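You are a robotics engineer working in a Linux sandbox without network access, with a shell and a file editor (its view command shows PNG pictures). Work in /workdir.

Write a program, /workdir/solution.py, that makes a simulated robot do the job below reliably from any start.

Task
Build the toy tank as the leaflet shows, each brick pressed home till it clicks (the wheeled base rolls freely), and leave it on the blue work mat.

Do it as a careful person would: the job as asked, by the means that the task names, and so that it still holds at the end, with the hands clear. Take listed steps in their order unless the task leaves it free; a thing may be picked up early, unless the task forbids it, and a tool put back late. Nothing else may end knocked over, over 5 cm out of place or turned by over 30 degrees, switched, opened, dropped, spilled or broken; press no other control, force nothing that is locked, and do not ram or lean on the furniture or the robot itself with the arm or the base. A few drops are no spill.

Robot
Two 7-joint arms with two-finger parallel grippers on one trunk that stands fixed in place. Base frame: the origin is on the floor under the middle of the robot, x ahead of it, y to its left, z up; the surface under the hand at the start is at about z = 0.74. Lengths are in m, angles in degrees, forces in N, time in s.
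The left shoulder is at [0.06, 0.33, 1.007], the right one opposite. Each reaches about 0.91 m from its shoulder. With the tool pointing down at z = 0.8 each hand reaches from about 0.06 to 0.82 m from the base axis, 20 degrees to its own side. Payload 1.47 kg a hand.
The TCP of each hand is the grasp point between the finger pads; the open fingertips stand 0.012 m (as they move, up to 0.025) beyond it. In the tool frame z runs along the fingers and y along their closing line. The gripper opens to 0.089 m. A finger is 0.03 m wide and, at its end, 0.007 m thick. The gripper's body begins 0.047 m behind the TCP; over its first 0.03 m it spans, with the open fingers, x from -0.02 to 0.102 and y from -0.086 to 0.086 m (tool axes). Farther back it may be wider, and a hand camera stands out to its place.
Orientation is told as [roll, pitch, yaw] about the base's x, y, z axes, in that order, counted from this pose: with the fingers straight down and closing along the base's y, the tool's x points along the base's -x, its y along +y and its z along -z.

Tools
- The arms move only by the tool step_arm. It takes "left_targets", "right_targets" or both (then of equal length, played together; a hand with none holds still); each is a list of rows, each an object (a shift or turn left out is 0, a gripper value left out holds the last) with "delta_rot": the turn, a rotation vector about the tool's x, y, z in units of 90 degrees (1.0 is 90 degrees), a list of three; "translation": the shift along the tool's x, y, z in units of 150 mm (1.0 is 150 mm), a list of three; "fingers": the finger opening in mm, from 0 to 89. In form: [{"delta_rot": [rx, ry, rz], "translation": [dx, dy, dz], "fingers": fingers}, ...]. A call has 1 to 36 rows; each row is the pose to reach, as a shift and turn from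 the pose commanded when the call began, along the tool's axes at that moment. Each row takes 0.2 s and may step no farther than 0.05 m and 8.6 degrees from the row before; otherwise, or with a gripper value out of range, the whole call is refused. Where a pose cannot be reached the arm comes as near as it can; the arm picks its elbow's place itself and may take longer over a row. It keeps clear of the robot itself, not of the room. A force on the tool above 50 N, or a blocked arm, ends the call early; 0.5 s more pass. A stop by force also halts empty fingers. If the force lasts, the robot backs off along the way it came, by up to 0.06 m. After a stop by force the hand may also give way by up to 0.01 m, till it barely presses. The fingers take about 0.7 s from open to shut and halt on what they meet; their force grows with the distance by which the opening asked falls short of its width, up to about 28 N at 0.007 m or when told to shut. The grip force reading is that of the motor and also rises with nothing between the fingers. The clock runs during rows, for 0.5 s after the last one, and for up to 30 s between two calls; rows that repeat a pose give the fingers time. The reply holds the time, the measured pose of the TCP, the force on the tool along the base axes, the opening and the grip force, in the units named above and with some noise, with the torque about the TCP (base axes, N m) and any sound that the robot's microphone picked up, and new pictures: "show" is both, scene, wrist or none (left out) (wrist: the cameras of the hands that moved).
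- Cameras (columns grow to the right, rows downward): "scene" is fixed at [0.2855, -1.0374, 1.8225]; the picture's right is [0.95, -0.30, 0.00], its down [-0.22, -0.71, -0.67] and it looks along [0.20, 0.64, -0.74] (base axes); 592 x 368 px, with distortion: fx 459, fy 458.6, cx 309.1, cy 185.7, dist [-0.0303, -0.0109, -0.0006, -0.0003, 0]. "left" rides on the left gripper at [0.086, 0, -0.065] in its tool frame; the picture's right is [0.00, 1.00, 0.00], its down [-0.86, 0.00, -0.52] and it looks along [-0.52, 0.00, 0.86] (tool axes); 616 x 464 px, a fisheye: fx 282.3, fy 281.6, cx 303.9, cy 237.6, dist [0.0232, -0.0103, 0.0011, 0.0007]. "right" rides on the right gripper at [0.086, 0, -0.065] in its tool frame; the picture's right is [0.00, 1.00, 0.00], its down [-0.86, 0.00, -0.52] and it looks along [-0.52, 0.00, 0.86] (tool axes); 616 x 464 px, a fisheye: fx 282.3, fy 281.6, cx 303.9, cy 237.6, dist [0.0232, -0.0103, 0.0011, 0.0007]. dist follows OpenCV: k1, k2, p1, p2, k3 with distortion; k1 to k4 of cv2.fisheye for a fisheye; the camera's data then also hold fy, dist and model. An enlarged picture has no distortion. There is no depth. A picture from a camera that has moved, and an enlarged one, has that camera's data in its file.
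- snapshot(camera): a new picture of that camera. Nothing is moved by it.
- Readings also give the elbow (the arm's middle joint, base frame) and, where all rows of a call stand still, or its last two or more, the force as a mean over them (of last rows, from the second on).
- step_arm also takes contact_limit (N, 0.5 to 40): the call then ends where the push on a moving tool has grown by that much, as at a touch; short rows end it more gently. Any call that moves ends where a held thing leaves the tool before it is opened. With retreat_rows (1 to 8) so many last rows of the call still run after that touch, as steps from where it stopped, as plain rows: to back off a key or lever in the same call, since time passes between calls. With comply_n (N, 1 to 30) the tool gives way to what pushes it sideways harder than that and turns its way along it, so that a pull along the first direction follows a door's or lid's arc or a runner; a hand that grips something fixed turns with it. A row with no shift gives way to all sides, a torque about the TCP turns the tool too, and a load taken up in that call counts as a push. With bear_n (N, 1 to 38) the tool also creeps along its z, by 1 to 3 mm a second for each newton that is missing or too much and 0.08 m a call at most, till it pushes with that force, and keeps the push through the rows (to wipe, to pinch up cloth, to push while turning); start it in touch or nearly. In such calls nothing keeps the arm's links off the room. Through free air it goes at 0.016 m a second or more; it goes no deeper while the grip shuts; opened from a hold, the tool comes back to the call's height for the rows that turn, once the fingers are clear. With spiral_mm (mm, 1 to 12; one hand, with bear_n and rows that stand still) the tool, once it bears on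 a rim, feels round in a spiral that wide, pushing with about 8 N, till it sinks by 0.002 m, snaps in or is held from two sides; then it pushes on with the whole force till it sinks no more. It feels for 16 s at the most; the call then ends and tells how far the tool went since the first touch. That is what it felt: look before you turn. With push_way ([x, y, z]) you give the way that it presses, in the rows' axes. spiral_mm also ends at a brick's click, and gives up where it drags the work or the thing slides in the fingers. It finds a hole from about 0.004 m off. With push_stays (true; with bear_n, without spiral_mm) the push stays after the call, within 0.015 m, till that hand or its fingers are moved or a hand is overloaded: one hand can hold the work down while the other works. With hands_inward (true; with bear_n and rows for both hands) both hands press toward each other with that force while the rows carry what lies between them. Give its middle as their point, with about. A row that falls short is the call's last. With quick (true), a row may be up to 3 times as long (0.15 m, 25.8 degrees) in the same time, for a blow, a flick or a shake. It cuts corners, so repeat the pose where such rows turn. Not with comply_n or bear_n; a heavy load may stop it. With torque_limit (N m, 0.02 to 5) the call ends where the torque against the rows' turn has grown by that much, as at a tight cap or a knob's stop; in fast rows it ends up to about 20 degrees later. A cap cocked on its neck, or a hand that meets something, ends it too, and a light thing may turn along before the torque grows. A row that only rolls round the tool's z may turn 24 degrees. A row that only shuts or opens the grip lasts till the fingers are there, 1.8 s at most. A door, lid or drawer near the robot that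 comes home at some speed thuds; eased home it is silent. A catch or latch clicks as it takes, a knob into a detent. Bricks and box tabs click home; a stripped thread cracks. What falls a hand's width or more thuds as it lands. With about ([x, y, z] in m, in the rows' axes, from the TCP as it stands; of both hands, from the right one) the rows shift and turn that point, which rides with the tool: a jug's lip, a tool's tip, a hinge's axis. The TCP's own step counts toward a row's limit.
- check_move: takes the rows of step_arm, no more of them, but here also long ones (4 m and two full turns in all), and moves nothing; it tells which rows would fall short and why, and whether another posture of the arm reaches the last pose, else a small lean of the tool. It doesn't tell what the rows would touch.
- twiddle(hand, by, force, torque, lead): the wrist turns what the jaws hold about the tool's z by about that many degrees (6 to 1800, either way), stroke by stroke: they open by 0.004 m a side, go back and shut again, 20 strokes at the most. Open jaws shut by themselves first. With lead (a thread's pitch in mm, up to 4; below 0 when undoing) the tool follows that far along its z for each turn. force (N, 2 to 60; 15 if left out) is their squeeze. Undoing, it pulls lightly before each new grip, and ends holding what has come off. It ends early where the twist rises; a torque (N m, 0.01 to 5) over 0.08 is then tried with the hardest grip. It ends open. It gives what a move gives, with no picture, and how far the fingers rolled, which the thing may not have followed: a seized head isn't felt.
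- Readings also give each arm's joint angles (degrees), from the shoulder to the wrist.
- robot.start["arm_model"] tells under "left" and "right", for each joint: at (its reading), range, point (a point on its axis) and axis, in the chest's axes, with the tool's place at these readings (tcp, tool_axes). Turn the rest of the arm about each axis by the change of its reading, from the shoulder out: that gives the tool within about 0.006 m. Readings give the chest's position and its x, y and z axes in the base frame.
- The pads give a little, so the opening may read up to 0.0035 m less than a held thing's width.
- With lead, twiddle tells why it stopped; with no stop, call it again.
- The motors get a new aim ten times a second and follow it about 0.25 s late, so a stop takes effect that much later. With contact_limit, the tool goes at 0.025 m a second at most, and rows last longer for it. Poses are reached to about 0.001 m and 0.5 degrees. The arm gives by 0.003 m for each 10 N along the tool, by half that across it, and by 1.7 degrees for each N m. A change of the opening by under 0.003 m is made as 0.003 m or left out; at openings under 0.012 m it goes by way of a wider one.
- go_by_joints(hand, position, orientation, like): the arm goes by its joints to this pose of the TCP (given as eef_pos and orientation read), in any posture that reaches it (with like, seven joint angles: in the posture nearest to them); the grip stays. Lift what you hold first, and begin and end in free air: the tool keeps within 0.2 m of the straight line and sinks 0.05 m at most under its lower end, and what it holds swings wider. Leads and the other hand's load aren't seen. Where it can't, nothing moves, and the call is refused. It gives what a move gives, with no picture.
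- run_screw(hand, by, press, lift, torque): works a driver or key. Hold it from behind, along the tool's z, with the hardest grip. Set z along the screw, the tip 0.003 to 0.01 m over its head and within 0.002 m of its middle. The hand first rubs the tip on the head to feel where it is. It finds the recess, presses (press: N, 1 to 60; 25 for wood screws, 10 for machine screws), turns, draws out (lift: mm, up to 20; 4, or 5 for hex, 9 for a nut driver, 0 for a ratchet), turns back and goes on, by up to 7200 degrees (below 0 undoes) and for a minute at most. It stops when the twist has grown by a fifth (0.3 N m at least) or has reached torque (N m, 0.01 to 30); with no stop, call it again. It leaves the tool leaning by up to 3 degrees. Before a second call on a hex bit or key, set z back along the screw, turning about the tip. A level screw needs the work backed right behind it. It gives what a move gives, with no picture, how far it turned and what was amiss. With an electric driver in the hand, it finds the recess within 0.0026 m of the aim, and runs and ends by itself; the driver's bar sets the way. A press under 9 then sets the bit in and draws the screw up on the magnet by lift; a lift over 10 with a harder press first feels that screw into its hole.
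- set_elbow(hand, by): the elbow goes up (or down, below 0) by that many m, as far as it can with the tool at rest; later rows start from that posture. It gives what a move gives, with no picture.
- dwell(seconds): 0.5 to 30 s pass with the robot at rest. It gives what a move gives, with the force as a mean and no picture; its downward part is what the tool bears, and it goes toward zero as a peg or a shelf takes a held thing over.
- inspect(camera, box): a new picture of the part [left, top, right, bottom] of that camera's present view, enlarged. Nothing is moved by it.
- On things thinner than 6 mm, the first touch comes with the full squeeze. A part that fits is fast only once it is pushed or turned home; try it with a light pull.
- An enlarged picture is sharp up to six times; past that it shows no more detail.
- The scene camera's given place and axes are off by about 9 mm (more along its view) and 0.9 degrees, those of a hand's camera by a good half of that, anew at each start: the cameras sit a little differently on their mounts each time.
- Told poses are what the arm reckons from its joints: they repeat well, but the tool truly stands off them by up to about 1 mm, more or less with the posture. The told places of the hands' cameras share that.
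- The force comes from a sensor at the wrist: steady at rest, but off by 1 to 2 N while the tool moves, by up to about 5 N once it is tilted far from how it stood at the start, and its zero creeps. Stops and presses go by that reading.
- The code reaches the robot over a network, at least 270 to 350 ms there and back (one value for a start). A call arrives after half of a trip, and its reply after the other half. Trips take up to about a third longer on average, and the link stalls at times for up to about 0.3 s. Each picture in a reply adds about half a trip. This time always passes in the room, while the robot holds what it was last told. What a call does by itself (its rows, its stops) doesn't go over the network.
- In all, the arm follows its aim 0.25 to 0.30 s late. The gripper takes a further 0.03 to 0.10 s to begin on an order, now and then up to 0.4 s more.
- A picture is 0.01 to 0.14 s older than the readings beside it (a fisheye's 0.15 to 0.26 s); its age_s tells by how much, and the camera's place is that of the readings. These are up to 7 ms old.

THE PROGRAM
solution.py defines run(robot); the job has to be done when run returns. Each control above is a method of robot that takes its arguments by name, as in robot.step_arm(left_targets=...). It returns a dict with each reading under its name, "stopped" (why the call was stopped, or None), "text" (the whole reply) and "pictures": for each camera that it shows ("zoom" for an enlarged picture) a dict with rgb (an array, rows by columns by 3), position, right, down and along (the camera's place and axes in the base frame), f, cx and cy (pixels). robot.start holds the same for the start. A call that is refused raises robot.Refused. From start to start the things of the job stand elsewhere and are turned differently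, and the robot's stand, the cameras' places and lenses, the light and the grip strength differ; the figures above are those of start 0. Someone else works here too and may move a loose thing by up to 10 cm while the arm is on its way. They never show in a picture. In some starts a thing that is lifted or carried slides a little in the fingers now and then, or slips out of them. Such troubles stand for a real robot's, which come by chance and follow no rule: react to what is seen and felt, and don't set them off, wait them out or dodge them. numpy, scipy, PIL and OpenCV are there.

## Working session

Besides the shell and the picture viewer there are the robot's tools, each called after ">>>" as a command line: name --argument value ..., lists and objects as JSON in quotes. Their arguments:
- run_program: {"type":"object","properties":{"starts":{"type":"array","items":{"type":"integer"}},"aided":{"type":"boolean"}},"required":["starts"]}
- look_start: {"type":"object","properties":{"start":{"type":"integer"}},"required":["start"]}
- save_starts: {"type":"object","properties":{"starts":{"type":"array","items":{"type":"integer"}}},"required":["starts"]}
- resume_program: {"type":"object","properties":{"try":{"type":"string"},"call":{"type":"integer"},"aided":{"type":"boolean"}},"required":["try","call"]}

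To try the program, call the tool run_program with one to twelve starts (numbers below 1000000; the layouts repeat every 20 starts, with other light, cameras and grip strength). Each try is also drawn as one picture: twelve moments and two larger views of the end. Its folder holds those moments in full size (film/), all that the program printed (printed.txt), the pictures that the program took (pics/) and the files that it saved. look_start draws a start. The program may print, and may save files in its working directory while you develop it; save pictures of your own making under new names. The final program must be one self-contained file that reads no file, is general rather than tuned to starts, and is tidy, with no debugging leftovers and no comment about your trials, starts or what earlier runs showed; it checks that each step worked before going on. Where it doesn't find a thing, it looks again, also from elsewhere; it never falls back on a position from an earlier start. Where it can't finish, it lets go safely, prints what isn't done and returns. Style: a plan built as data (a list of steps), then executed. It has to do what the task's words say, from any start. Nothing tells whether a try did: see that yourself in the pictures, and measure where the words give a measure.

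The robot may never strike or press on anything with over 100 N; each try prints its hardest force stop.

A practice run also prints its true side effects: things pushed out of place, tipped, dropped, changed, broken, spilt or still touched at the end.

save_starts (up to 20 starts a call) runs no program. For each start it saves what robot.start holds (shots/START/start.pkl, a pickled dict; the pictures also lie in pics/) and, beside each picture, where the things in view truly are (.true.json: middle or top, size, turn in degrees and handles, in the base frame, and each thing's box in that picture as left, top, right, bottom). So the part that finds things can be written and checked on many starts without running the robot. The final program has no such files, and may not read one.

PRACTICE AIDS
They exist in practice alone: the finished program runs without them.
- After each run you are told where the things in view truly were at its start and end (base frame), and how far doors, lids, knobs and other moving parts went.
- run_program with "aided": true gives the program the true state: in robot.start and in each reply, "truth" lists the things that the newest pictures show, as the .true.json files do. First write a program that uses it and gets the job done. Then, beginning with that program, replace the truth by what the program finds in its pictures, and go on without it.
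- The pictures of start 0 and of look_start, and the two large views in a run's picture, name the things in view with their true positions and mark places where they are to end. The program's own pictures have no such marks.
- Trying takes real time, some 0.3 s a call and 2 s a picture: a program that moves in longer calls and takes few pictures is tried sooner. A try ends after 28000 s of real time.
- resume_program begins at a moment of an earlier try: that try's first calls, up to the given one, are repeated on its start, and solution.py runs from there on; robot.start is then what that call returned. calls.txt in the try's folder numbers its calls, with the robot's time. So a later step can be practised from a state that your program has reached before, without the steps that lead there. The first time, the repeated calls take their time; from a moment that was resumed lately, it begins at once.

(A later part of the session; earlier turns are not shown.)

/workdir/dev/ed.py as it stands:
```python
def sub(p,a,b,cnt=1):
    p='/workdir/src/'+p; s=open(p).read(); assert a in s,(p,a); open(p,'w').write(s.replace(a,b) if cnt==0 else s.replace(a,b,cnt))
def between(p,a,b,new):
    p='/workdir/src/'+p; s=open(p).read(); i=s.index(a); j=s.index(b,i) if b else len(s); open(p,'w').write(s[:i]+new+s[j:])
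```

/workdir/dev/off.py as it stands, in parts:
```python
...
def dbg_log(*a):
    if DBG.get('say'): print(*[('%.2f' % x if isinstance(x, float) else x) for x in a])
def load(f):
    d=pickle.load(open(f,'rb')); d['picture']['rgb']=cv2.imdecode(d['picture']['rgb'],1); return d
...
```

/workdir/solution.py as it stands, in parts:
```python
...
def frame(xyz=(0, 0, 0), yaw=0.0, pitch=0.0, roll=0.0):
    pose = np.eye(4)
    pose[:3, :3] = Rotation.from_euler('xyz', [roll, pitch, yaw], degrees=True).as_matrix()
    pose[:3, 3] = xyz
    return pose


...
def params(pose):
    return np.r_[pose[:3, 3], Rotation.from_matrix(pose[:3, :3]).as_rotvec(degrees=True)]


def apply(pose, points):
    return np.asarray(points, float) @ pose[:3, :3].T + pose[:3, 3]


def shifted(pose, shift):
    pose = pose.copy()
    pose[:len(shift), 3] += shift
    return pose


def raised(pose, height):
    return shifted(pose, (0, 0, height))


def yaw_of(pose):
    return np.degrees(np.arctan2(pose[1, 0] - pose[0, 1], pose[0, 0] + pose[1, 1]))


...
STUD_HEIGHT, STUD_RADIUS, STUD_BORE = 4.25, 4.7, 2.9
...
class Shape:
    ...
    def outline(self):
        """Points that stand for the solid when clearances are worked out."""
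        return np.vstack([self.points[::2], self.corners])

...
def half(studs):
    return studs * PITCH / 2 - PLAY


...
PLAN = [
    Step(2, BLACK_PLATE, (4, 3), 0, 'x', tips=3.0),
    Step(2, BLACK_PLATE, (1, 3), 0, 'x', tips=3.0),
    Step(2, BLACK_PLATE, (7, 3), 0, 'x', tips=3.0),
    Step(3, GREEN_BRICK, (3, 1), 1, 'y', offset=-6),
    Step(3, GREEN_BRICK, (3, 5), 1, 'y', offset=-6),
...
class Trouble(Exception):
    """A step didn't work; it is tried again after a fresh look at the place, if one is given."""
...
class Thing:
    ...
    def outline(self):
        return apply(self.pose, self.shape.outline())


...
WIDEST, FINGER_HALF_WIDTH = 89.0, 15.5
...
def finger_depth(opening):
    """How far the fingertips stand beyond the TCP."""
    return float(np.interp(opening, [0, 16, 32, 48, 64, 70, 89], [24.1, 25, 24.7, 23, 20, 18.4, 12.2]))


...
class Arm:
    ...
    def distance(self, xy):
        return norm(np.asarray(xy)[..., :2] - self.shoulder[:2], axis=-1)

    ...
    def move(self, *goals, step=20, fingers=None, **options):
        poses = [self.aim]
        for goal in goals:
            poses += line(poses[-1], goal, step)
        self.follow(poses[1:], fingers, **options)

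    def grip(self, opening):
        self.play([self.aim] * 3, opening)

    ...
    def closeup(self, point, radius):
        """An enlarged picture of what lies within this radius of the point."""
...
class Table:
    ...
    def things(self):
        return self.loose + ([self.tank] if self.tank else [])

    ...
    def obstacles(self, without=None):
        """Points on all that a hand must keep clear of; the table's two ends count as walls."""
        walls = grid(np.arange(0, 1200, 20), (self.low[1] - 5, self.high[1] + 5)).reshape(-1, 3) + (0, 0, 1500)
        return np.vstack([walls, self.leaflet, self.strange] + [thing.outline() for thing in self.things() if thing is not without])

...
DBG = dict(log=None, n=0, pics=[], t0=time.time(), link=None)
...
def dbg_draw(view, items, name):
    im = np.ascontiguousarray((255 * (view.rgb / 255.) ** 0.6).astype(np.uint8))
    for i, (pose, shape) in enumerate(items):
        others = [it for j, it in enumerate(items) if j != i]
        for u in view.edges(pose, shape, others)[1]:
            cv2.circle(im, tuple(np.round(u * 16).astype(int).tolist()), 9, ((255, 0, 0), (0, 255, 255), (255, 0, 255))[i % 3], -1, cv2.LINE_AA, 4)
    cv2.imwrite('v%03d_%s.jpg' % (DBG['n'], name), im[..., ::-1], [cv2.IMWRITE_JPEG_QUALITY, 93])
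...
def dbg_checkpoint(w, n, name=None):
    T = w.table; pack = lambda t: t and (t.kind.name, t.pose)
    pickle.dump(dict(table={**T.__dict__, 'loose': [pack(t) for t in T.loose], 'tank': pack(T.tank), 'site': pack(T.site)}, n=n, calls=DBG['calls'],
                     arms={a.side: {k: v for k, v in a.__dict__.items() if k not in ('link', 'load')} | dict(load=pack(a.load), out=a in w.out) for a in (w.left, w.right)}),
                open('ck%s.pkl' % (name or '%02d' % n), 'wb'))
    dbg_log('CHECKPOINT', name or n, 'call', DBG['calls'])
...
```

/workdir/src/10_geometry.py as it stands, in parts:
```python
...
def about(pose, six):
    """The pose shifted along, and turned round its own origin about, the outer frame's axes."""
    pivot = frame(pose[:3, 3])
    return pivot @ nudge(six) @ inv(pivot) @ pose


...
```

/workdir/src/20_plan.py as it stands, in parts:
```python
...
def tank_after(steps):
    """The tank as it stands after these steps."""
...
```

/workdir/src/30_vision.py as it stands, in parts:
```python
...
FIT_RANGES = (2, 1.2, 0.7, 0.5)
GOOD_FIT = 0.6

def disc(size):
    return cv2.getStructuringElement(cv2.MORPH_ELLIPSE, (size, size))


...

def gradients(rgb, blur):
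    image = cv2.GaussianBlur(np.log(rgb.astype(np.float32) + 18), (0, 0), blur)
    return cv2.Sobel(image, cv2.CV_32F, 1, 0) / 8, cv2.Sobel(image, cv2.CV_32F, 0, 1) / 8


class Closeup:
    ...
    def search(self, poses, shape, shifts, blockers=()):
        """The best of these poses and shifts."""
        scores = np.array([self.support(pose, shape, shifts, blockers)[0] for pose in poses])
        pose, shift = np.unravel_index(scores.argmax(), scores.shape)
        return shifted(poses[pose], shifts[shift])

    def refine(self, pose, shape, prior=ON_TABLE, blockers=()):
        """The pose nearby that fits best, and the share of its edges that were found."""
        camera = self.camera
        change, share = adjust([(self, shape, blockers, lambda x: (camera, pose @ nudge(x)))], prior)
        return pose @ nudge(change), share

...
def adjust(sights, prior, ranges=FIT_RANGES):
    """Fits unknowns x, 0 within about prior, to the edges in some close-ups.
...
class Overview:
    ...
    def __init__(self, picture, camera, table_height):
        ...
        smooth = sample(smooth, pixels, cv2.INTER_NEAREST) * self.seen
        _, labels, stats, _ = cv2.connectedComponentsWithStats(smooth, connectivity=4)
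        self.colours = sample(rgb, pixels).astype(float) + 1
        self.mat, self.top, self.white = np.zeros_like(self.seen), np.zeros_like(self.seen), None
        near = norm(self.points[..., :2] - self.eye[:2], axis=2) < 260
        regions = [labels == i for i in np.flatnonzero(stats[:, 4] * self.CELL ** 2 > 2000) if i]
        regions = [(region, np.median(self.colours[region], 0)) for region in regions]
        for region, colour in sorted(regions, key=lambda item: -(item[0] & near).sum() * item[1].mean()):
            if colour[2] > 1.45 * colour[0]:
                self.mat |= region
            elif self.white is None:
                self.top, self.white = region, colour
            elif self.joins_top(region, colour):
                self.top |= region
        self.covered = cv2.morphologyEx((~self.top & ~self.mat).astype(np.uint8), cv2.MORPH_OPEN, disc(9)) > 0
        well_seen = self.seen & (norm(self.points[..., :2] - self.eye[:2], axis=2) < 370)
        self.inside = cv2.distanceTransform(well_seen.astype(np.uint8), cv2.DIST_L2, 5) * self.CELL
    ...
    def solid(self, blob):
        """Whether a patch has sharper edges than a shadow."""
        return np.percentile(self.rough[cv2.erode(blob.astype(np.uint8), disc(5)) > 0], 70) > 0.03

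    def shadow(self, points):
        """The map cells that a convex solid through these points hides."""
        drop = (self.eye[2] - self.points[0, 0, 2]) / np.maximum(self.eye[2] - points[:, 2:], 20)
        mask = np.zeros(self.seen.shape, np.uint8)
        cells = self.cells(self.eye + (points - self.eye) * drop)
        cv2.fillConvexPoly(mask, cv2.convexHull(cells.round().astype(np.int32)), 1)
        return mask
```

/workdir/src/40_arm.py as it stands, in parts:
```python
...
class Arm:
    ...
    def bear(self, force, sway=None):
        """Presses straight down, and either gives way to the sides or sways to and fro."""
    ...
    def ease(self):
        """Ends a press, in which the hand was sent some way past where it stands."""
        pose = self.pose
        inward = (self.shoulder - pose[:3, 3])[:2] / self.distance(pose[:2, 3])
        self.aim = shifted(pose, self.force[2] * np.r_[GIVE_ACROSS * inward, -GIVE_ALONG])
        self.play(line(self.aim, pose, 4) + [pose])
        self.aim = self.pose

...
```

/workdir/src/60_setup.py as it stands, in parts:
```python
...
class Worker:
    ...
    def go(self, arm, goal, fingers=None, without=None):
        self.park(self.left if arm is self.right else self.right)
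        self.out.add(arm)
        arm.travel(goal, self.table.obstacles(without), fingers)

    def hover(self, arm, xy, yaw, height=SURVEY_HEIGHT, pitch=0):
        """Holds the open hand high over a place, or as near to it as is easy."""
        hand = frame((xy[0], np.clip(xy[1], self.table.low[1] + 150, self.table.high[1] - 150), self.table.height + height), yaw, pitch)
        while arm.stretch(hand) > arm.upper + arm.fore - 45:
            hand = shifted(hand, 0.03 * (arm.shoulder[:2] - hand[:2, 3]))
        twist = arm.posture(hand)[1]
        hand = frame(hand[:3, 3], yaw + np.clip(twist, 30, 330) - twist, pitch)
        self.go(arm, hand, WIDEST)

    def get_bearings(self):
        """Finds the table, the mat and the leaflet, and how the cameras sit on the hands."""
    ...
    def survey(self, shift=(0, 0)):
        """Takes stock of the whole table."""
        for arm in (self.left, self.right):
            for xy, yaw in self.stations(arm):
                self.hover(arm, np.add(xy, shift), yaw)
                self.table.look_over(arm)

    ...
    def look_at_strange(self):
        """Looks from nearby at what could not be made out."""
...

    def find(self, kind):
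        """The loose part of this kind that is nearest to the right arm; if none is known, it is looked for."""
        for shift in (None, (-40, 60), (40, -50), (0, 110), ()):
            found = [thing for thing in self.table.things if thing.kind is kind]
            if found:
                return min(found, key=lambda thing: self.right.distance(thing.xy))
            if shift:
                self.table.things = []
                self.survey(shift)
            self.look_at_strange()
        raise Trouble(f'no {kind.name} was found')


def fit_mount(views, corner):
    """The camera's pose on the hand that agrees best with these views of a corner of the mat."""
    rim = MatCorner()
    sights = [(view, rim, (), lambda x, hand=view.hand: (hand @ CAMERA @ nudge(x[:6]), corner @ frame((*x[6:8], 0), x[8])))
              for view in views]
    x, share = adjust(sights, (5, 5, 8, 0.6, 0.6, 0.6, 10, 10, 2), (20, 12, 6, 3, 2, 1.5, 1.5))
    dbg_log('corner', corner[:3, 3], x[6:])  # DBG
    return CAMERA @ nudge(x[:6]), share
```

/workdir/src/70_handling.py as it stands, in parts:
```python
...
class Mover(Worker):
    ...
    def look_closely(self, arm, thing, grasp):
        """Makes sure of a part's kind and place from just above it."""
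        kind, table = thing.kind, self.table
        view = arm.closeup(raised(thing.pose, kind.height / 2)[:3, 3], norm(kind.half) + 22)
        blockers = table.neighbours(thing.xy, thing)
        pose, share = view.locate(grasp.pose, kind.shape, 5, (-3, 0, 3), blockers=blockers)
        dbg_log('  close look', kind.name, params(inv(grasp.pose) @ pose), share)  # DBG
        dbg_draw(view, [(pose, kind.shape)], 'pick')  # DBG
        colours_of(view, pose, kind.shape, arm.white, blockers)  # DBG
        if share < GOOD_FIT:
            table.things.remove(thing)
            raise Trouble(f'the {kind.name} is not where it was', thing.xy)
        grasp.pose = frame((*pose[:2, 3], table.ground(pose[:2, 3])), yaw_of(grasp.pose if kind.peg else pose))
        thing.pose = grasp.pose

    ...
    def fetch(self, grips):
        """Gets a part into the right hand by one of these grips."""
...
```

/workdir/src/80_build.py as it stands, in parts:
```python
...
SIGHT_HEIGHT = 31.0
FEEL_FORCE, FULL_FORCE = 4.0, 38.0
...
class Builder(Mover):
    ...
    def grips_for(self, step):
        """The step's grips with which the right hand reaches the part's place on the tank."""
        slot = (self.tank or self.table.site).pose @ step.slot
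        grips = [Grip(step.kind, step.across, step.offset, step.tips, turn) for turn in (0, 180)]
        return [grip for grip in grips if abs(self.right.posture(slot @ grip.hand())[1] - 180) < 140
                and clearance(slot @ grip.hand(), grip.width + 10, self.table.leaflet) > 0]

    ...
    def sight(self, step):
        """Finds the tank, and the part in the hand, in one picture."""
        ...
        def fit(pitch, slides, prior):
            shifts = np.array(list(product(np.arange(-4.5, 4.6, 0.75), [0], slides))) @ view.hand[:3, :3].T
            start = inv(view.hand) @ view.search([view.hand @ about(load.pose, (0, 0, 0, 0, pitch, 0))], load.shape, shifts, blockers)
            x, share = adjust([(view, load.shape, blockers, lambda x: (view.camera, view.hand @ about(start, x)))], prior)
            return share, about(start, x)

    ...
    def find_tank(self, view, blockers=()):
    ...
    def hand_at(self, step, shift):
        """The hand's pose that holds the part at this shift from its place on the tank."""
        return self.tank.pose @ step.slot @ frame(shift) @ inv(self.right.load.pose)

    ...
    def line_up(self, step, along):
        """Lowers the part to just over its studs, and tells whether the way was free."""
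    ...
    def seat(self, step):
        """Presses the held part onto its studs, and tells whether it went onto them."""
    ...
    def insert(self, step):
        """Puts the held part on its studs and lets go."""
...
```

```bash
cd /workdir && cat src/80_build.py dev/t_go.py dev/debug.py dev/build.py dev/lg.sh dev/ed.py dev/raw.py; grep CHECKP runs/030_start11/log.txt
```

```text
# --------------------------------------------------------------------------------------- building

SIGHT_HEIGHT = 31.0
FEEL_FORCE, FULL_FORCE = 4.0, 38.0
TRIES = 6


class Builder(Mover):
    """Sets the base on the mat and presses the parts onto it."""

    def __init__(self, robot):
        super().__init__(robot)
        self.tank = None
        self.placed = None

    def take_stock(self):
        self.survey()
        self.look_at_strange()

    def choose_site(self):
        """A place on the mat where the tank's wheels roll across the right arm's reach."""
        table, arm = self.table, self.right
        parts = [cKDTree(thing.outline()[:, :2]) for thing in table.things if thing.kind is not BASE]
        body = grid(np.linspace(-72, 72, 10), np.linspace(-48, 48, 7)).reshape(-1, 3)
        best = None
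        for x, y, _ in grid(np.arange(-60, 31, 10), np.arange(-60, 61, 10)).reshape(-1, 3) + table.mat[:3, 3]:
            for side in (-90, 90):
                pose = frame((x, y, table.height + MAT_THICKNESS), arm.azimuth((x, y)) + side)
                points = apply(pose, body)
                hands = [pose @ frame((along, 0, 55), yaw) for along in (-56, 56) for yaw in (0, -side + 180, 180)]
                if table.inside_mat(points).min() > 8 and min(clearance(hand, WIDEST, table.leaflet) for hand in hands) > 12:
                    gaps = np.array([part.query(points[:, :2])[0].min() for part in parts])
                    cost = (100 * (gaps < 15).sum() + 20 * (gaps < 60).sum() + 0.5 * abs(arm.distance((x, y)) - 440)
                            - min(table.inside_mat(points).min(), 18))
                    if best is None or cost < best[0]:
                        best = cost, pose
        if best is None:
            raise Trouble('there is no room on the mat')
        table.site = Thing(tank_after(PLAN), best[1])
        dbg_log('site', table.site.xy - table.mat[:2, 3], yaw_of(best[1]), self.right.distance(table.site.xy), best[0])  # DBG

    def in_the_way(self):
        """The loose parts that lie on the site, or that the tank would shut in."""
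        table = self.table
        outline = table.site.outline()
        site = cKDTree(outline[:, :2])
        found = []
        for thing in table.things:
            gap = site.query(thing.outline()[:, :2])[0].min()
            if thing.kind is not BASE and (gap < 15 or gap < 110 and not any(
                    best_grasp(arm, thing, any_grips(thing.kind), outline) for arm in (self.right, self.left))):
                found.append(thing)
        return found

    def grips_for(self, step):
        """The step's grips with which the right hand reaches the part's place on the tank."""
        slot = (self.tank or self.table.site).pose @ step.slot
        grips = [Grip(step.kind, step.across, step.offset, step.tips, turn) for turn in (0, 180)]
        return [grip for grip in grips if abs(self.right.posture(slot @ grip.hand())[1] - 180) < 140
                and clearance(slot @ grip.hand(), grip.width + 10, self.table.leaflet) > 0]

    def set_base(self):
        table, arm = self.table, self.right
        self.choose_site()
        for _ in range(8):
            for thing in self.in_the_way()[:1]:
                self.shift(thing, self.grips_for(next(step for step in PLAN if step.kind is thing.kind)))
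        self.fetch(any_grips(BASE))
        poses = [table.site.pose, table.site.pose @ frame(yaw=180)]
        pose = min(poses, key=lambda pose: abs(arm.posture(pose @ inv(arm.load.pose))[1] - arm.posture(arm.aim)[1]))
        self.tank = Thing(tank_after([]), self.put_down(arm, pose).pose @ inv(pose) @ table.site.pose)
        table.things.append(self.tank)
        table.stock[0] = self.tank.kind

    def sight(self, step):
        """Finds the tank, and the part in the hand, in one picture."""
        arm, tank = self.right, self.tank
        load, hand = arm.load, arm.pose
        middle = (tank.pose @ step.slot)[:3, 3] * 0.6 + apply(tank.pose, (0, 0, DECK_HEIGHT)) * 0.4
        view = arm.closeup(middle + (0, 0, 10), 80)
        self.find_load(view)
        self.find_tank(view, [(hand @ load.pose, load.shape)])
        dbg_draw(view, [(hand @ load.pose, load.shape), (tank.pose, tank.shape)], 'sight')  # DBG

    def find_load(self, view):
        """Finds the part in the fingers: where it was before or, if it has slid, higher or lower and leaning."""
        load = self.right.load
        blockers = [(self.tank.pose, self.tank.shape)]
        twist = 0.02 if load.kind.peg else 3 if load.kind.round else 0.5

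        def fit(pitch, slides, prior):
            shifts = np.array(list(product(np.arange(-4.5, 4.6, 0.75), [0], slides))) @ view.hand[:3, :3].T
            start = inv(view.hand) @ view.search([view.hand @ about(load.pose, (0, 0, 0, 0, pitch, 0))], load.shape, shifts, blockers)
            x, share = adjust([(view, load.shape, blockers, lambda x: (view.camera, view.hand @ about(start, x)))], prior)
            return share, about(start, x)

        unmoved = fit(0, [0], (3, 1, 0.25, 0.3, 1.5, twist))
        slid = max((fit(pitch, range(-11, 7), (3, 1, 3, 0.3, 3, twist)) for pitch in range(-9, 10, 3)), key=lambda fit: fit[0])
        for share, pose in (unmoved, slid): dbg_log('  load', pose[:3, 3] - load.pose[:3, 3], params(pose @ inv(load.pose))[3:], share)  # DBG
        share, pose = slid if slid[0] > unmoved[0] + 0.08 else unmoved
        if share < 0.5:
            raise Trouble(f'the {load.kind.name} sits askew in the fingers')
        load.pose = pose

    def find_tank(self, view, blockers=()):
        tank = self.tank
        blockers = [*blockers, *self.table.neighbours(tank.xy, tank)]
        shifts = grid(np.arange(-24, 24.1, 1), np.arange(-6, 6.1, 1)).reshape(-1, 3) @ tank.pose[:3, :3].T
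        pose = view.search([tank.pose @ frame(yaw=turn) for turn in (0, -1.5, 1.5, -3, 3)], tank.shape, shifts, blockers)
        pose, share = view.refine(pose, tank.shape, (9, 9, 0.25, 0.02, 0.02, 3), blockers)
        dbg_log('  tank', params(inv(tank.pose) @ pose), share)  # DBG
        if share < 0.5:
            self.table.lose(tank)
            raise Trouble('the tank is not where it was', tank.xy)
        tank.pose = frame((*pose[:2, 3], self.table.ground(pose[:2, 3])), yaw_of(pose))

    def hand_at(self, step, shift):
        """The hand's pose that holds the part at this shift from its place on the tank."""
        return self.tank.pose @ step.slot @ frame(shift) @ inv(self.right.load.pose)

    def miss(self, step):
        """Where the held part is, from its place on the tank."""
        return params(inv(self.tank.pose @ step.slot) @ self.right.pose @ self.right.load.pose)

    def line_up(self, step, along):
        """Lowers the part to just over its studs, and tells whether the way was free."""
        arm = self.right
        aside = np.array([along, 0, 0]) + (*np.multiply(step.side, 1.5), 0)
        for height in (22, 14, step.rests + 3):
            if not arm.grope(self.hand_at(step, aside + (0, 0, height))):
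                dbg_log('  early touch', self.miss(step))  # DBG
                return False
            dbg_log('    lower', self.miss(step), arm.force)  # DBG
        arm.grope(self.hand_at(step, (along, 0, step.rests + 2)))
        dbg_log('    lined', self.miss(step), arm.force)  # DBG
        return True

    def seat(self, step):
        """Presses the held part onto its studs, and tells whether it went onto them."""
        arm, clicks = self.right, self.right.clicks
        across = self.tank.pose[:3, 1]
        heights = []
        for force, sway in ((FEEL_FORCE, None), (FEEL_FORCE, 1.2 * across), (0.7 * step.force, None), (step.force, None)):
            arm.bear(force, sway)
            heights.append(self.miss(step)[2])
            dbg_log('    bear', force, self.miss(step), arm.force @ self.tank.pose[:3, :3], arm.clicks - clicks)  # DBG
            if arm.clicks > clicks or heights[-1] < -3:
                break
        arm.ease()
        dbg_log('  eased', self.miss(step), arm.force @ self.tank.pose[:3, :3])  # DBG
        if arm.clicks > clicks:
            return True
        if heights[0] - heights[-1] < 0.4 + 0.03 * step.force:
            arm.load.pose = raised(arm.load.pose, step.rests - heights[0])
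            return False
        self.sight(step)
        dbg_log('  seen', self.miss(step))  # DBG
        return self.miss(step)[2] < 3.2

    def insert(self, step):
        """Puts the held part on its studs and lets go."""
        arm = self.right
        above = (*np.multiply(step.side, 3), SIGHT_HEIGHT)
        self.go(arm, self.hand_at(step, above))
        dbg_checkpoint(self, PLAN.index(step), 'h%02d' % PLAN.index(step))  # DBG
        for along in (0, 0, 0.35, -0.35, 0, 0.7, -0.7):
            self.sight(step)
            if self.line_up(step, along) and self.seat(step):
                arm.load, self.placed = None, step
                arm.grip(arm.opening + 9)
                arm.move(raised(arm.aim, 32))
                return
            arm.move(raised(arm.aim, 6), self.hand_at(step, above))
        raise Trouble(f'the {step.kind.name} did not find its studs')

    def gap(self, step):
        """How far the part on the tank stands above its place."""
        tank, shape = self.tank, step.kind.shape
        view = self.right.closeup((tank.pose @ step.slot)[:3, 3], 80)
        self.find_tank(view, [(tank.pose @ step.slot, shape)])
        slot, blockers = tank.pose @ step.slot, [(tank.pose, tank.shape)]
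        pose = view.search([slot], shape, np.outer(np.arange(-1, 6, 0.5), (0, 0, 1)), blockers)
        pose, share = view.refine(pose, shape, (0.02, 0.02, 3, 1, 1, 0.02), blockers)
        dbg_log('  check', params(inv(slot) @ pose), share)  # DBG
        dbg_draw(view, [(pose, shape), (tank.pose, tank.shape)], 'check')  # DBG
        return pose[2, 3] - slot[2, 3]

    def push_home(self, step):
        """Presses on the part's studs with the shut fingers."""
        arm, tank, kind = self.right, self.tank, step.kind
        top = tank.pose @ step.slot @ frame((0, 0, kind.height + STUD_HEIGHT + finger_depth(0)))
        x = -8 if kind.period == 360 else -np.clip(step.slot[0, 3] / 12, -3, 3) * (kind.half[0] > 10)
        y = step.offset if kind.peg else 0
        hand = frame(apply(top, (x, y, 0)), yaw_of(arm.aim))
        arm.move(raised(hand, 12), fingers=0)
        arm.grip(0)
        arm.move(raised(hand, 6))
        clicks = arm.clicks
        for force in (4, 9) if kind.peg else (4, 12, 20, 26, 32, 38):
            arm.bear(force)
            dbg_log('    push', force, params(inv(hand) @ arm.pose), arm.force @ tank.pose[:3, :3], arm.clicks - clicks)  # DBG
            if arm.clicks > clicks:
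                break
        arm.ease()
        arm.move(raised(hand, 30), fingers=50)

    def add(self, step):
        """Fetches a part and presses it home."""
        arm, table = self.right, self.table
        dbg_log('STEP', PLAN.index(step), step.kind.name)  # DBG
        self.tank = self.find(self.tank.kind)
        clicks = arm.clicks
        if not arm.load:
            self.fetch(self.grips_for(step))
        self.insert(step)
        if self.gap(step) > 0.6 or arm.clicks == clicks:
            self.push_home(step)
            self.gap(step)
        if arm.clicks == clicks:
            dbg_log('NO CLICK')  # DBG
        table.stock.remove(step.kind)
        table.stock[0] = self.tank.kind = tank_after(PLAN[:PLAN.index(step) + 1])

    def recover(self, trouble):
        """Frees the hands after a trouble, and looks at where it happened."""
        places = [] if trouble.place is None else [trouble.place]
        for arm in list(self.out):
            for _ in range(3):
                try:
                    if arm.load and arm.opening < 8:
                        dbg_log('LOST', arm.load.kind.name, arm.pose[:3, 3])  # DBG
                        arm.load = None
                        places.append(arm.pose[:2, 3])
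                    arm.aim = arm.pose
                    arm.move(raised(arm.aim, max(self.table.height + 85 - arm.aim[2, 3], 0)))
                    if arm.load:
                        self.table.things.append(self.put_down(arm, self.free_spot(arm, arm.load, any_grips(arm.load.kind))))
                    break
                except Trouble as again:
                    dbg_log('TROUBLE while freeing', again)  # DBG
        for place in places:
            self.look_at(place)
def attempt(w, job, *a):
    for _ in range(TRIES):
        try:
            return job(*a)
        except Trouble as t:
            dbg_log('TROUBLE', t)
            try: w.recover(t)
            except Trouble as t2: dbg_log('TROUBLE in recovery', t2)
            last = t
    raise last
def run(robot):
    try:
        if 'CK' in globals(): w, n = dbg_restore(robot)
        else:
            w = Builder(robot); n = -1
            attempt(w, w.get_bearings); attempt(w, w.take_stock)
            pickle.dump(dict(loose=[(t.kind.name,t.pose) for t in w.table.things]), open('things.pkl','wb'))
            dbg_checkpoint(w, -1)
        if n < 0: attempt(w, w.set_base); n = 0
        for i in range(n, len(PLAN)):
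            if not w.right.load: dbg_checkpoint(w, i)
            attempt(w, w.add, PLAN[i])
        w.park(w.right)
    except Trouble as t:
        print('TROUBLE', t); dbg_log('GAVE UP', t)


import pickle, time
np.set_printoptions(precision=2, suppress=True, linewidth=200)
DBG = dict(log=None, n=0, pics=[], t0=time.time(), link=None)
def dbg_log(*a):
    if DBG['log'] is None: DBG['log'] = open('log.txt', 'w')
    t = DBG['link'].reply['time'] if DBG['link'] else 0
    print('[%.0f|%.0f]' % (t, time.time() - DBG['t0']), *[('%.2f' % x if isinstance(x, float) else x) for x in a], file=DBG['log'], flush=True)
def dbg_reply(arm, reply):
    DBG['link'] = arm.link
    extra = [l for l in reply['text'].split('\n') if l and not l.startswith(('left_', 'right_', 'chest', 'time', 'right joints allow', 'left joints allow'))]
    extra = [l for l in extra if 'grown by' not in l and not l.startswith('stops so far')]
    if extra: dbg_log('  reply', arm.side, ' | '.join(extra)[:300])
def dbg_picture(arm, what, picture, hand, a, b):
    DBG['n'] += 1
    p = dict(picture); p['rgb'] = cv2.imencode('.png', p['rgb'])[1]
    pickle.dump(dict(side=arm.side, what=what, picture=p, hand=hand, mount=arm.mount, opening=arm.opening, a=a, b=b, t=arm.link.reply['time'], joints=arm.link.reply[arm.side + '_joint angles']), open('p%03d.pkl' % DBG['n'], 'wb'))
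def dbg_guess(kind, pose, merit, score, share, shown, light):
    dbg_log('    guess', DBG['n'], kind.name, pose[:3, 3], 'merit %.0f score %.2f share %.2f shown %.0f' % (merit, score, share, shown))
def dbg_found(view, thing):
    dbg_log('  found', DBG['n'], thing and (thing.kind.name, thing.pose[:3, 3], round(yaw_of(thing.pose), 1)))
def dbg_draw(view, items, name):
    im = np.ascontiguousarray((255 * (view.rgb / 255.) ** 0.6).astype(np.uint8))
    for i, (pose, shape) in enumerate(items):
        others = [it for j, it in enumerate(items) if j != i]
        for u in view.edges(pose, shape, others)[1]:
            cv2.circle(im, tuple(np.round(u * 16).astype(int).tolist()), 9, ((255, 0, 0), (0, 255, 255), (255, 0, 255))[i % 3], -1, cv2.LINE_AA, 4)
    cv2.imwrite('v%03d_%s.jpg' % (DBG['n'], name), im[..., ::-1], [cv2.IMWRITE_JPEG_QUALITY, 93])
def dbg_overview(o, table):
    im = np.clip(o.colours, 0, 255).astype(np.uint8); im[~o.seen] //= 3
    for m, c in ((o.top, (0, 255, 0)), (o.mat, (0, 255, 255))):
        cv2.drawContours(im, cv2.findContours(m.astype(np.uint8), cv2.RETR_LIST, cv2.CHAIN_APPROX_NONE)[0], -1, c, 1)
    for P, c in [(table.leaflet, (255, 0, 255)), (table.strange, (255, 0, 0))] + [(apply(t.pose, t.kind.footprint), (255, 255, 0)) for t in table.things]:
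        for u in o.cells(P): cv2.circle(im, tuple(u.round().astype(int).tolist()), 1, c, -1)
    cv2.imwrite('o%03d.jpg' % DBG['n'], im[::-1, ::-1, ::-1])
def dbg_checkpoint(w, n, name=None):
    T = w.table; pack = lambda t: t and (t.kind.name, t.pose)
    pickle.dump(dict(table={**T.__dict__, 'things': [pack(t) for t in T.things], 'stock': None, 'site': pack(T.site)}, n=n, calls=DBG['calls'],
                     arms={a.side: {k: v for k, v in a.__dict__.items() if k not in ('link', 'load')} | dict(load=pack(a.load), out=a in w.out) for a in (w.left, w.right)}),
                open('ck%d.pkl' % DBG['calls'], 'wb'))
    dbg_log('CHECKPOINT', name or n, 'call', DBG['calls'])
def dbg_restore(robot):
    st = pickle.loads(CK); n = st['n']; K = {k.name: k for k in [BASE] + [s.kind for s in PLAN]}; K['tank'] = tank_after(PLAN[:max(n, 0)]); un = lambda p: p and Thing(K[p[0]], p[1])
    w = Builder.__new__(Builder); w.link = Link(robot); w.out = set(); DBG['link'] = w.link; DBG['calls'] = st['calls']
    for side, d in st['arms'].items():
        a = Arm.__new__(Arm); a.__dict__.update(d); a.link = w.link; a.load = un(d['load']); setattr(w, side, a)
        if d['out']: w.out.add(a)
    T = w.table = Table(); stock = T.stock; T.__dict__.update(st['table'])
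    if 'loose' in st['table']: T.things = T.loose + ([('tank', T.tank[1])] if T.tank else []); del T.loose, T.tank
    T.things = [un(p) for p in T.things]; T.site = T.site and Thing(tank_after(PLAN), T.site[1])
    T.stock = stock if n < 0 else [K['tank']] + [s.kind for s in PLAN[n:]]
    w.tank = next((t for t in T.things if t.kind is K['tank']), None); w.placed = None
    if 'left_eef_pos' not in w.link.reply: w.link.call('dwell', seconds=0.5)
    return w, n
"""build.py [final] [ck.pkl] [extra.py]: joins src/*.py into solution.py; 'final' strips the debug lines."""
import sys, glob, re, base64
final = 'final' in sys.argv[1:]
text = ''.join(open(f).read() for f in sorted(glob.glob('/workdir/src/*.py')))
if final:
    text = re.sub(r'[^\n]*# DBG<.*?# DBG>\n', '', text, flags=re.S)
    text = re.sub(r'[^\n]*# DBG\n', '', text)
else:
    text += open('/workdir/dev/debug.py').read()
    for f in sys.argv[1:]:
        if f.endswith('.pkl'): text += '\nimport base64\nCK = base64.b64decode(%r)\n' % base64.b64encode(open(f, 'rb').read())
        else: text += '\n' + open(f).read()
compile(text, 'solution.py', 'exec')
open('/workdir/solution.py', 'w').write(text)
#!/bin/bash
# lg.sh RUN [from-pattern]
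f=/workdir/runs/$1/log.txt
if [ -n "$2" ]; then sed -n "/$2/,\$p" $f; else cat $f; fi | grep -v "colour\|stopped in row.*as much\|lower\|CHECKP\|guess\|heard: click$" | sed 's/^\[\([0-9]*\)|[0-9]*\]/\1/; s/  */ /g; s/\[ /[/g' | cut -c1-170
def sub(p,a,b,cnt=1):
    p='/workdir/src/'+p; s=open(p).read(); assert a in s,(p,a); open(p,'w').write(s.replace(a,b) if cnt==0 else s.replace(a,b,cnt))
def between(p,a,b,new):
    p='/workdir/src/'+p; s=open(p).read(); i=s.index(a); j=s.index(b,i) if b else len(s); open(p,'w').write(s[:i]+new+s[j:])
"""raw.py COLS SIZE pkl... -> /tmp/m.png of raw pictures"""
import sys,pickle,cv2,numpy as np
cols,size=int(sys.argv[1]),int(sys.argv[2]); ims=[]
for f in sys.argv[3:]:
    im=cv2.imdecode(pickle.load(open(f,'rb'))['picture']['rgb'],1)[...,::-1] if f.endswith('pkl') else cv2.imread(f)
    if f.endswith('pkl'): im=(255*(im/255.)**0.7).astype(np.uint8)
    s=size/max(im.shape[:2]); im=cv2.resize(im,None,fx=s,fy=s,interpolation=cv2.INTER_AREA); c=np.zeros((size,size,3),np.uint8); c[:im.shape[0],:im.shape[1]]=im[:size,:size]
    cv2.putText(c,'/'.join(f.split('/')[-2:]),(4,14),0,0.45,(0,0,255),1); ims.append(c)
while len(ims)%cols: ims.append(np.zeros_like(ims[0]))
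cv2.imwrite('/tmp/m.png',np.vstack([np.hstack(ims[i:i+cols]) for i in range(0,len(ims),cols)]))
[655|46] CHECKPOINT h07 call 355
[674|69] CHECKPOINT 8 call 366
[691|86] CHECKPOINT h08 call 374
[790|203] CHECKPOINT 9 call 428
[808|218] CHECKPOINT h09 call 436
[831|247] CHECKPOINT 10 call 449
[852|259] CHECKPOINT h10 call 457
[875|299] CHECKPOINT 11 call 470
[924|340] CHECKPOINT h11 call 491
[945|370] CHECKPOINT 12 call 503
[970|392] CHECKPOINT h12 call 513
[994|424] CHECKPOINT 13 call 526
[1021|445] CHECKPOINT h13 call 536
[1042|481] CHECKPOINT 14 call 548
```

```bash
cd /workdir && dev/lg.sh 030_start11 "STEP 12" | head -120; ls runs | tail -5; ls runs/030_start11 | head -50
```

```text
945 STEP 12 brown round brick
945 fetch brown round brick [443.71 -676.46] 0 47.60 7.58
952 close look brown round brick [1.92 0.66 -0.14 0.06 0.07 -0.09] 0.74
959 table touch True -0.10 [0.2 -0.1 0.4]
962 gripped 31.50 31.60 28.30 [0.34 0.95 -0.28 0.1 0.3 0.03]
970 load [0.51 0.01 -0.02] [0. 0.22 0.21] 0.75
970 load [2.54 0.18 -1.48] [0.01 -0.58 0.22] 0.75
970 tank [-0.3 0.13 -0.12 0. -0. 0.07] 0.82
979 lined [0.03 -0.05 6.6 -0.1 -0.08 -0.07] [0.2 -0.2 0.3]
981 bear 4.00 [0.38 0.36 3. -0.1 -0.08 -0.07] [0.27 -1.99 5.2 ] 0
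985 bear 4.00 [0.32 0.46 2.89 0.1 0.02 -0.17] [0.02 -1.8 5.9 ] 0
987 bear 11.90 [-0.34 0.42 0.89 0.2 0.02 -0.17] [0.24 -2.09 9.7 ] 0
989 bear 17.00 [-0.74 0.65 -0.31 0.21 0.12 -0.17] [0.18 -1.01 15.2 ] 1
990 eased [-0.42 0.64 -0.21 0.21 0.12 -0.17] [0.15 -0.48 3.5 ]
994 tank [-0.4 0.13 -0.05 0. -0. -0.51] 0.83
994 check [0. 0. -0.24 0.07 0.26 0. ] 0.78
994 STEP 13 dark grey 1x8 brick
994 fetch dark grey 1x8 brick [321.71 -447.39] 0 31.60 6.06
1002 close look dark grey 1x8 brick [1.57 1.15 -0.07 0.05 -0.01 0.02] 0.94
1008 table touch True -0.28 [0. -0.1 0.5]
1012 gripped 15.50 15.60 28.50 [-0.15 -0.49 0.04 -0.4 0.2 -0.23]
1021 load [-0.04 -0.34 -0.01] [0.01 0.34 -0.41] 0.58
1021 load [-1.18 -0.13 -1.44] [-0.01 2.62 -0.04] 0.86
1021 tank [0.26 -0.07 -0.03 -0. -0. -0.01] 0.89
1029 lined [-0.57 -0.59 6.14 -0.01 0.22 0.31] [0. -0.1 0.3]
1031 bear 4.00 [-0.6 0.26 3.54 -0.01 0.22 0.31] [0.35 -1.49 4.1 ] 0
1036 bear 4.00 [-0.31 0.22 3.54 0.09 0.22 0.31] [0.22 0.03 3.5 ] 0
1038 bear 11.90 [-0.72 0.2 0.54 -0.01 0.22 0.31] [-0.09 -2.5 9.5 ] 1
1039 eased [-0.15 0.21 0.54 -0.21 0.22 0.3 ] [0.1 -1.93 1.4 ]
1042 tank [0.17 0.43 0.03 -0. -0. 0.22] 0.88
1042 check [0. 0. 0.17 -0.37 0. 0. ] 0.85
1042 STEP 14 black round brick
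1042 fetch black round brick [297.75 35.68] 180 31.60 7.48
1046 close look black round brick [-0.05 -1.54 -0.12 0.01 0.02 3. ] 0.51
1046 TROUBLE the black round brick is not where it was
1056 found 29 None
1056 found 30 ('black round brick', array([298.31, 35.75, 740.34]), np.float64(0.0))
1056 STEP 14 black round brick
1056 fetch black round brick [298.31 35.75] 180 31.60 7.48
1066 close look black round brick [-0.48 -2.16 -0.13 0.02 0.03 -3. ] 0.60
1066 TROUBLE the black round brick is not where it was
1076 found 33 None
1076 found 34 ('black round brick', array([297.71, 35.75, 740.32]), np.float64(0.0))
1076 STEP 14 black round brick
1076 fetch black round brick [297.71 35.75] 180 31.60 7.48
1085 close look black round brick [0.1 -1.92 -0.11 0.03 0.04 0. ] 0.56
1085 TROUBLE the black round brick is not where it was
1097 found 37 None
1097 found 38 ('black round brick', array([297.86, 35.64, 740.35]), np.float64(0.0))
1097 STEP 14 black round brick
1097 fetch black round brick [297.86 35.64] 180 31.60 7.48
1106 close look black round brick [0.01 -1.99 -0.13 0.01 0.03 0. ] 0.58
1106 TROUBLE the black round brick is not where it was
1116 found 41 None
1116 found 42 ('black round brick', array([297.63, 35.54, 740.32]), np.float64(0.0))
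1116 STEP 14 black round brick
1116 fetch black round brick [297.63 35.54] 180 31.60 7.48
1126 close look black round brick [0.03 -1.3 -0.12 0.02 0.04 -3. ] 0.55
1126 TROUBLE the black round brick is not where it was
1136 found 45 None
1136 found 46 ('black round brick', array([297.82, 35.45, 740.35]), np.float64(0.0))
1136 STEP 14 black round brick
1136 fetch black round brick [297.82 35.45] 180 31.60 7.48
1146 close look black round brick [0.16 -1.91 -0.12 0.01 0.04 -3. ] 0.59
1146 TROUBLE the black round brick is not where it was
1156 found 49 None
1156 found 50 ('black round brick', array([297.81, 36.08, 740.35]), np.float64(0.0))
1156 GAVE UP the black round brick is not where it was
026_start11
027_start11
028_start11
029_start11
030_start11
calls.txt
ck355.pkl
ck366.pkl
ck374.pkl
ck428.pkl
ck436.pkl
ck449.pkl
ck457.pkl
ck470.pkl
ck491.pkl
ck503.pkl
ck513.pkl
ck526.pkl
ck536.pkl
ck548.pkl
film
film.png
log.txt
o030.jpg
o034.jpg
o038.jpg
o042.jpg
o046.jpg
o050.jpg
p001.pkl
p002.pkl
p003.pkl
p004.pkl
p005.pkl
p006.pkl
p007.pkl
p008.pkl
p009.pkl
p010.pkl
p011.pkl
p012.pkl
p013.pkl
p014.pkl
p015.pkl
p016.pkl
p017.pkl
p018.pkl
p019.pkl
p020.pkl
p021.pkl
p022.pkl
p023.pkl
p024.pkl
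p025.pkl
p026.pkl
```

```bash
cd /workdir && python dev/raw.py 3 560 runs/030_start11/o030.jpg runs/030_start11/p028.pkl runs/030_start11/p029.pkl; cat dev/off.py
```

```text
"""offline helpers: exec(open('dev/off.py').read())"""
import glob,pickle,sys,os,re
exec(''.join(open(f).read() for f in sorted(glob.glob('/workdir/src/*.py'))))
exec(open('/workdir/dev/debug.py').read())
def dbg_log(*a):
    if DBG.get('say'): print(*[('%.2f' % x if isinstance(x, float) else x) for x in a])
def load(f):
    d=pickle.load(open(f,'rb')); d['picture']['rgb']=cv2.imdecode(d['picture']['rgb'],1); return d
def view_of(d):
    if d['what']=='wide': return Overview(d['picture'],d['hand']@d['mount'],d['a'])
    return (Closeup if d['what']=='zoom' else WideView)(d['picture'],d['hand'],d['hand']@d['mount'],finger_shape(d['opening']))
def pics(run): return sorted(glob.glob(f'{run}/p[0-9]*.pkl'))
KIND={k.name:k for k in KINDS}
```

View /tmp/m.png

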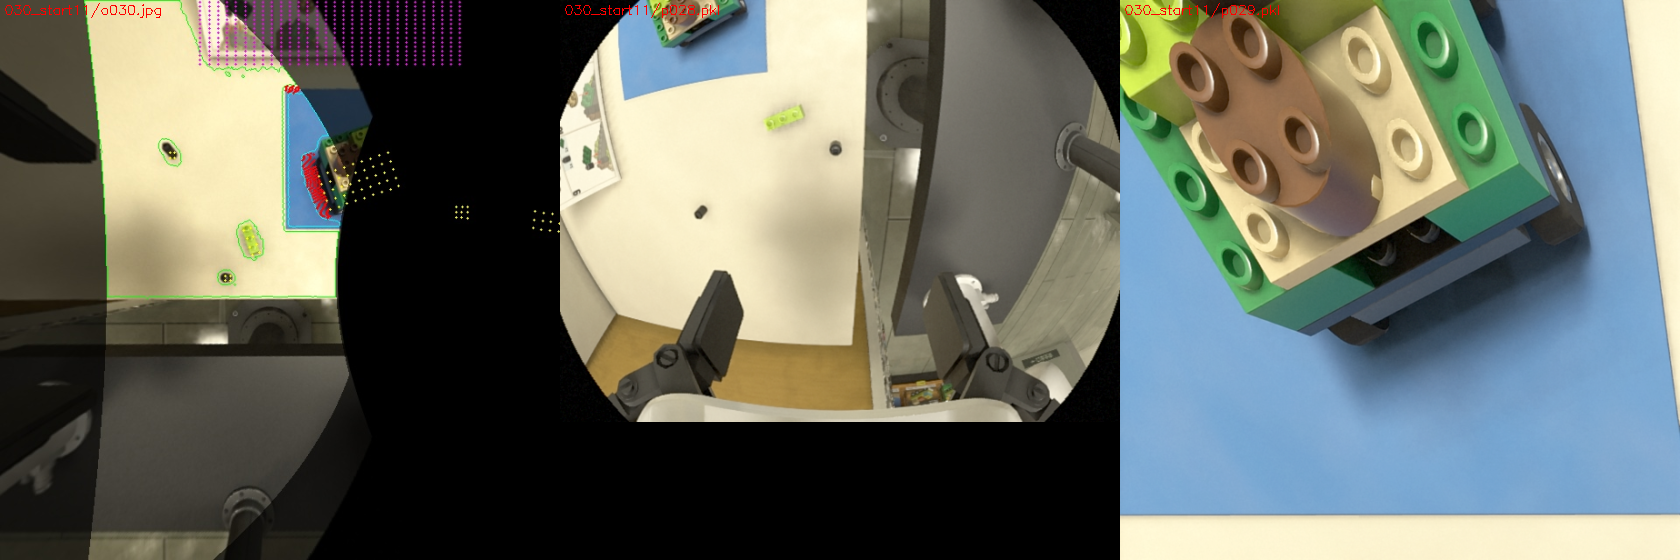

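```bash
cd /workdir && python - <<'EOF'
import sys; sys.path.insert(0,'dev')
from ed import *
sub('30_vision.py','''        """Whether a patch has sharper edges than a shadow."""
        return np.percentile(self.rough[cv2.erode(blob.astype(np.uint8), disc(5)) > 0], 70) > 0.03''',
'''        """Whether a patch is more than a shadow: it has sharp edges, and is not as blue as the mat."""
        core = cv2.erode(blob.astype(np.uint8), disc(5)) > 0
        return np.percentile(self.rough[core], 70) > 0.03 and bluish(self.colours[core]).mean() < 0.6''')
sub('30_vision.py','            if colour[2] > 1.45 * colour[0]:','            if bluish(colour):')
sub('30_vision.py','def gradients(rgb, blur):','''def bluish(colours):
    return colours[..., 2] > 1.45 * colours[..., 0]


def gradients(rgb, blur):''')
sub('30_vision.py','GOOD_FIT = 0.6','GOOD_FIT, FAIR_FIT = 0.6, 0.4')
sub('70_handling.py','        if share < GOOD_FIT:\n            table.things.remove','        if share < (FAIR_FIT if kind.peg else GOOD_FIT):\n            table.things.remove')
sub('60_setup.py','        self.go(arm, hand, WIDEST)\n\n    def get_bearings','        self.go(arm, hand, None if arm.load else WIDEST)\n\n    def get_bearings')
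sub('60_setup.py','"""Holds the open hand high','"""Holds the hand high')
between('60_setup.py','    def find(self, kind):','def fit_mount','''    def find(self, kind):
        """The thing of this kind that is nearest to the right arm. It is looked for if none is known, or too many."""
        table = self.table
        for shift in (None, (-40, 60), (40, -50), (0, 110), ()):
            found = [thing for thing in table.things if thing.kind is kind]
            if found and (len(found) <= table.stock.count(kind) or shift == ()):
                return min(found, key=lambda thing: self.right.distance(thing.xy))
            if shift:
                table.things = [thing for thing in table.things if thing.kind.name == 'tank']
                self.survey(shift)
            self.look_at_strange()
        raise Trouble(f'no {kind.name} was found')


''')
between('80_build.py','        def fit(pitch, slides, prior):','    def find_tank','''        def fit(pitch, sideways, slides, prior):
            shifts = np.array(list(product(np.arange(-sideways, sideways + 0.1, 0.75), [0], slides))) @ view.hand[:3, :3].T
            start = inv(view.hand) @ view.search([view.hand @ about(load.pose, (0, 0, 0, 0, pitch, 0))], load.shape, shifts, blockers)
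            x, share = adjust([(view, load.shape, blockers, lambda x: (view.camera, view.hand @ about(start, x)))], prior)
            return share, about(start, x)

        unmoved = fit(0, 4.5, [0], (3, 1, 0.25, 0.3, 1.5, twist))
        sideways, prior = (0, 0.3) if load.kind.round else (3, 2)
        slid = max((fit(pitch, sideways, range(-11, 7), (prior, 1, 3, 0.3, 3, twist)) for pitch in range(-9, 10, 3)), key=lambda fit: fit[0])
        for share, pose in (unmoved, slid): dbg_log('  load', pose[:3, 3] - load.pose[:3, 3], params(pose @ inv(load.pose))[3:], share)  # DBG
        lead = -0.08 if abs(unmoved[1][0, 3] - load.pose[0, 3]) > 1.8 else 0.2 if load.kind.peg else 0.08
        share, pose = slid if slid[0] > unmoved[0] + lead else unmoved
        if share < FAIR_FIT:
            raise Trouble(f'the {load.kind.name} sits askew in the fingers')
        load.pose = pose

''')
between('80_build.py','    def insert(self, step):','    def recover','''    def insert(self, step):
        """Puts the held part on its studs and lets go."""
        arm = self.right
        above = (*np.multiply(step.side, 3), SIGHT_HEIGHT)
        self.go(arm, self.hand_at(step, above))
        dbg_checkpoint(self, PLAN.index(step), 'h%02d' % PLAN.index(step))  # DBG
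        for along in (0, 0, 0.35, -0.35, 0, 0.7, -0.7):
            self.sight(step)
            self.clicks_before = arm.clicks
            if self.line_up(step, along) and self.seat(step):
                arm.load, self.placed = None, step
                if not step.kind.peg:
                    self.roll_back()
                arm.grip(arm.opening + 9)
                arm.move(raised(arm.aim, 32))
                return
            arm.move(raised(arm.aim, 6), self.hand_at(step, above))
        raise Trouble(f'the {step.kind.name} did not find its studs')

    def roll_back(self):
        """Rolls the tank, by the part just put on, back to its site if it has strayed and the way is free."""
        arm, tank = self.right, self.tank
        ahead = tank.pose[:2, 0]
        way = ahead * ((self.table.site.xy - tank.xy) @ ahead)
        others = cKDTree(self.table.obstacles(tank)[:, :2])
        if norm(way) > 8 and all(others.query(tank.outline()[:, :2] + share * way)[0].min() > 4 for share in (0.3, 0.6, 1)):
            dbg_log('  roll back', way)  # DBG
            arm.move(shifted(arm.aim, way), step=4)
            tank.pose = shifted(tank.pose, way)

    def gap(self, step):
        """How far the part on the tank stands above its place."""
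        tank, shape = self.tank, step.kind.shape
        view = self.right.closeup((tank.pose @ step.slot)[:3, 3], 80)
        self.find_tank(view, [(tank.pose @ step.slot, shape)])
        slot, blockers = tank.pose @ step.slot, [(tank.pose, tank.shape)]
        pose = view.search([slot], shape, np.outer(np.arange(-1, 6, 0.5), (0, 0, 1)), blockers)
        pose, share = view.refine(pose, shape, (0.02, 0.02, 3, 1, 1, 0.02), blockers)
        dbg_log('  check', params(inv(slot) @ pose), share)  # DBG
        dbg_draw(view, [(pose, shape), (tank.pose, tank.shape)], 'check')  # DBG
        if share < FAIR_FIT:
            self.placed = None
            raise Trouble(f'the {step.kind.name} is not in its place', tank.xy)
        return pose[2, 3] - slot[2, 3]

    def push_home(self, step, share):
        """Presses on the part's studs with the shut fingers, that share of the way from its middle to an end."""
        arm, tank, kind = self.right, self.tank, step.kind
        top = tank.pose @ step.slot @ frame((0, 0, kind.height + STUD_HEIGHT + finger_depth(0)))
        x = -8 if kind.period == 360 else -np.clip(step.slot[0, 3] / 12, -3, 3) * (kind.half[0] > 10)
        y = step.offset if kind.peg else 0
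        spot = np.array([x, y, 0.0])
        spot[kind.half.argmax()] += share * (min(kind.half.max(), 32) - 8)
        hand = frame(apply(top, spot), yaw_of(arm.aim))
        arm.move(raised(hand, 12), fingers=0)
        arm.grip(0)
        arm.move(raised(hand, 6))
        clicks = arm.clicks
        for force in (4, 9) if kind.peg else (4, 12, 20, 26, 32, 38):
            arm.bear(force)
            dbg_log('    push', force, params(inv(hand) @ arm.pose), arm.force @ tank.pose[:3, :3], arm.clicks - clicks)  # DBG
            if arm.clicks > clicks:
                break
        arm.ease()
        arm.move(raised(hand, 30), fingers=50)

    def add(self, step):
        """Fetches a part and presses it home."""
        arm, table = self.right, self.table
        dbg_log('STEP', PLAN.index(step), step.kind.name)  # DBG
        self.tank = self.find(self.tank.kind)
        if self.placed is step:
            hand = self.tank.pose @ step.slot @ self.grips_for(step)[0].hand()
            self.go(arm, raised(hand, step.kind.height + 30), 50)
        else:
            if not arm.load:
                self.fetch(self.grips_for(step))
                self.tank = self.find(self.tank.kind)
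            self.insert(step)
        for share in (0, 0.6, -0.6, 0, None):
            if self.gap(step) < 0.8 and arm.clicks > self.clicks_before:
                break
            if share is None:
                raise Trouble(f'the {step.kind.name} did not click home')
            self.push_home(step, share)
        table.stock.remove(step.kind)
        table.stock[0] = self.tank.kind = tank_after(PLAN[:PLAN.index(step) + 1])

''')
sub('80_build.py','        self.placed = None\n\n    def take_stock','        self.placed, self.clicks_before = None, 0\n\n    def take_stock')
sub('80_build.py','FEEL_FORCE, FULL_FORCE = 4.0, 38.0','FEEL_FORCE = 4.0')
EOF
sed -i 's/^KIND=.*/KIND={k.name:k for k in [BASE]+[s.kind for s in PLAN]}/' dev/off.py
python dev/build.py runs/030_start11/ck548.pkl dev/t_go.py && cp solution.py /tmp/sol_prev.py && echo ok
```

```text
ok
```

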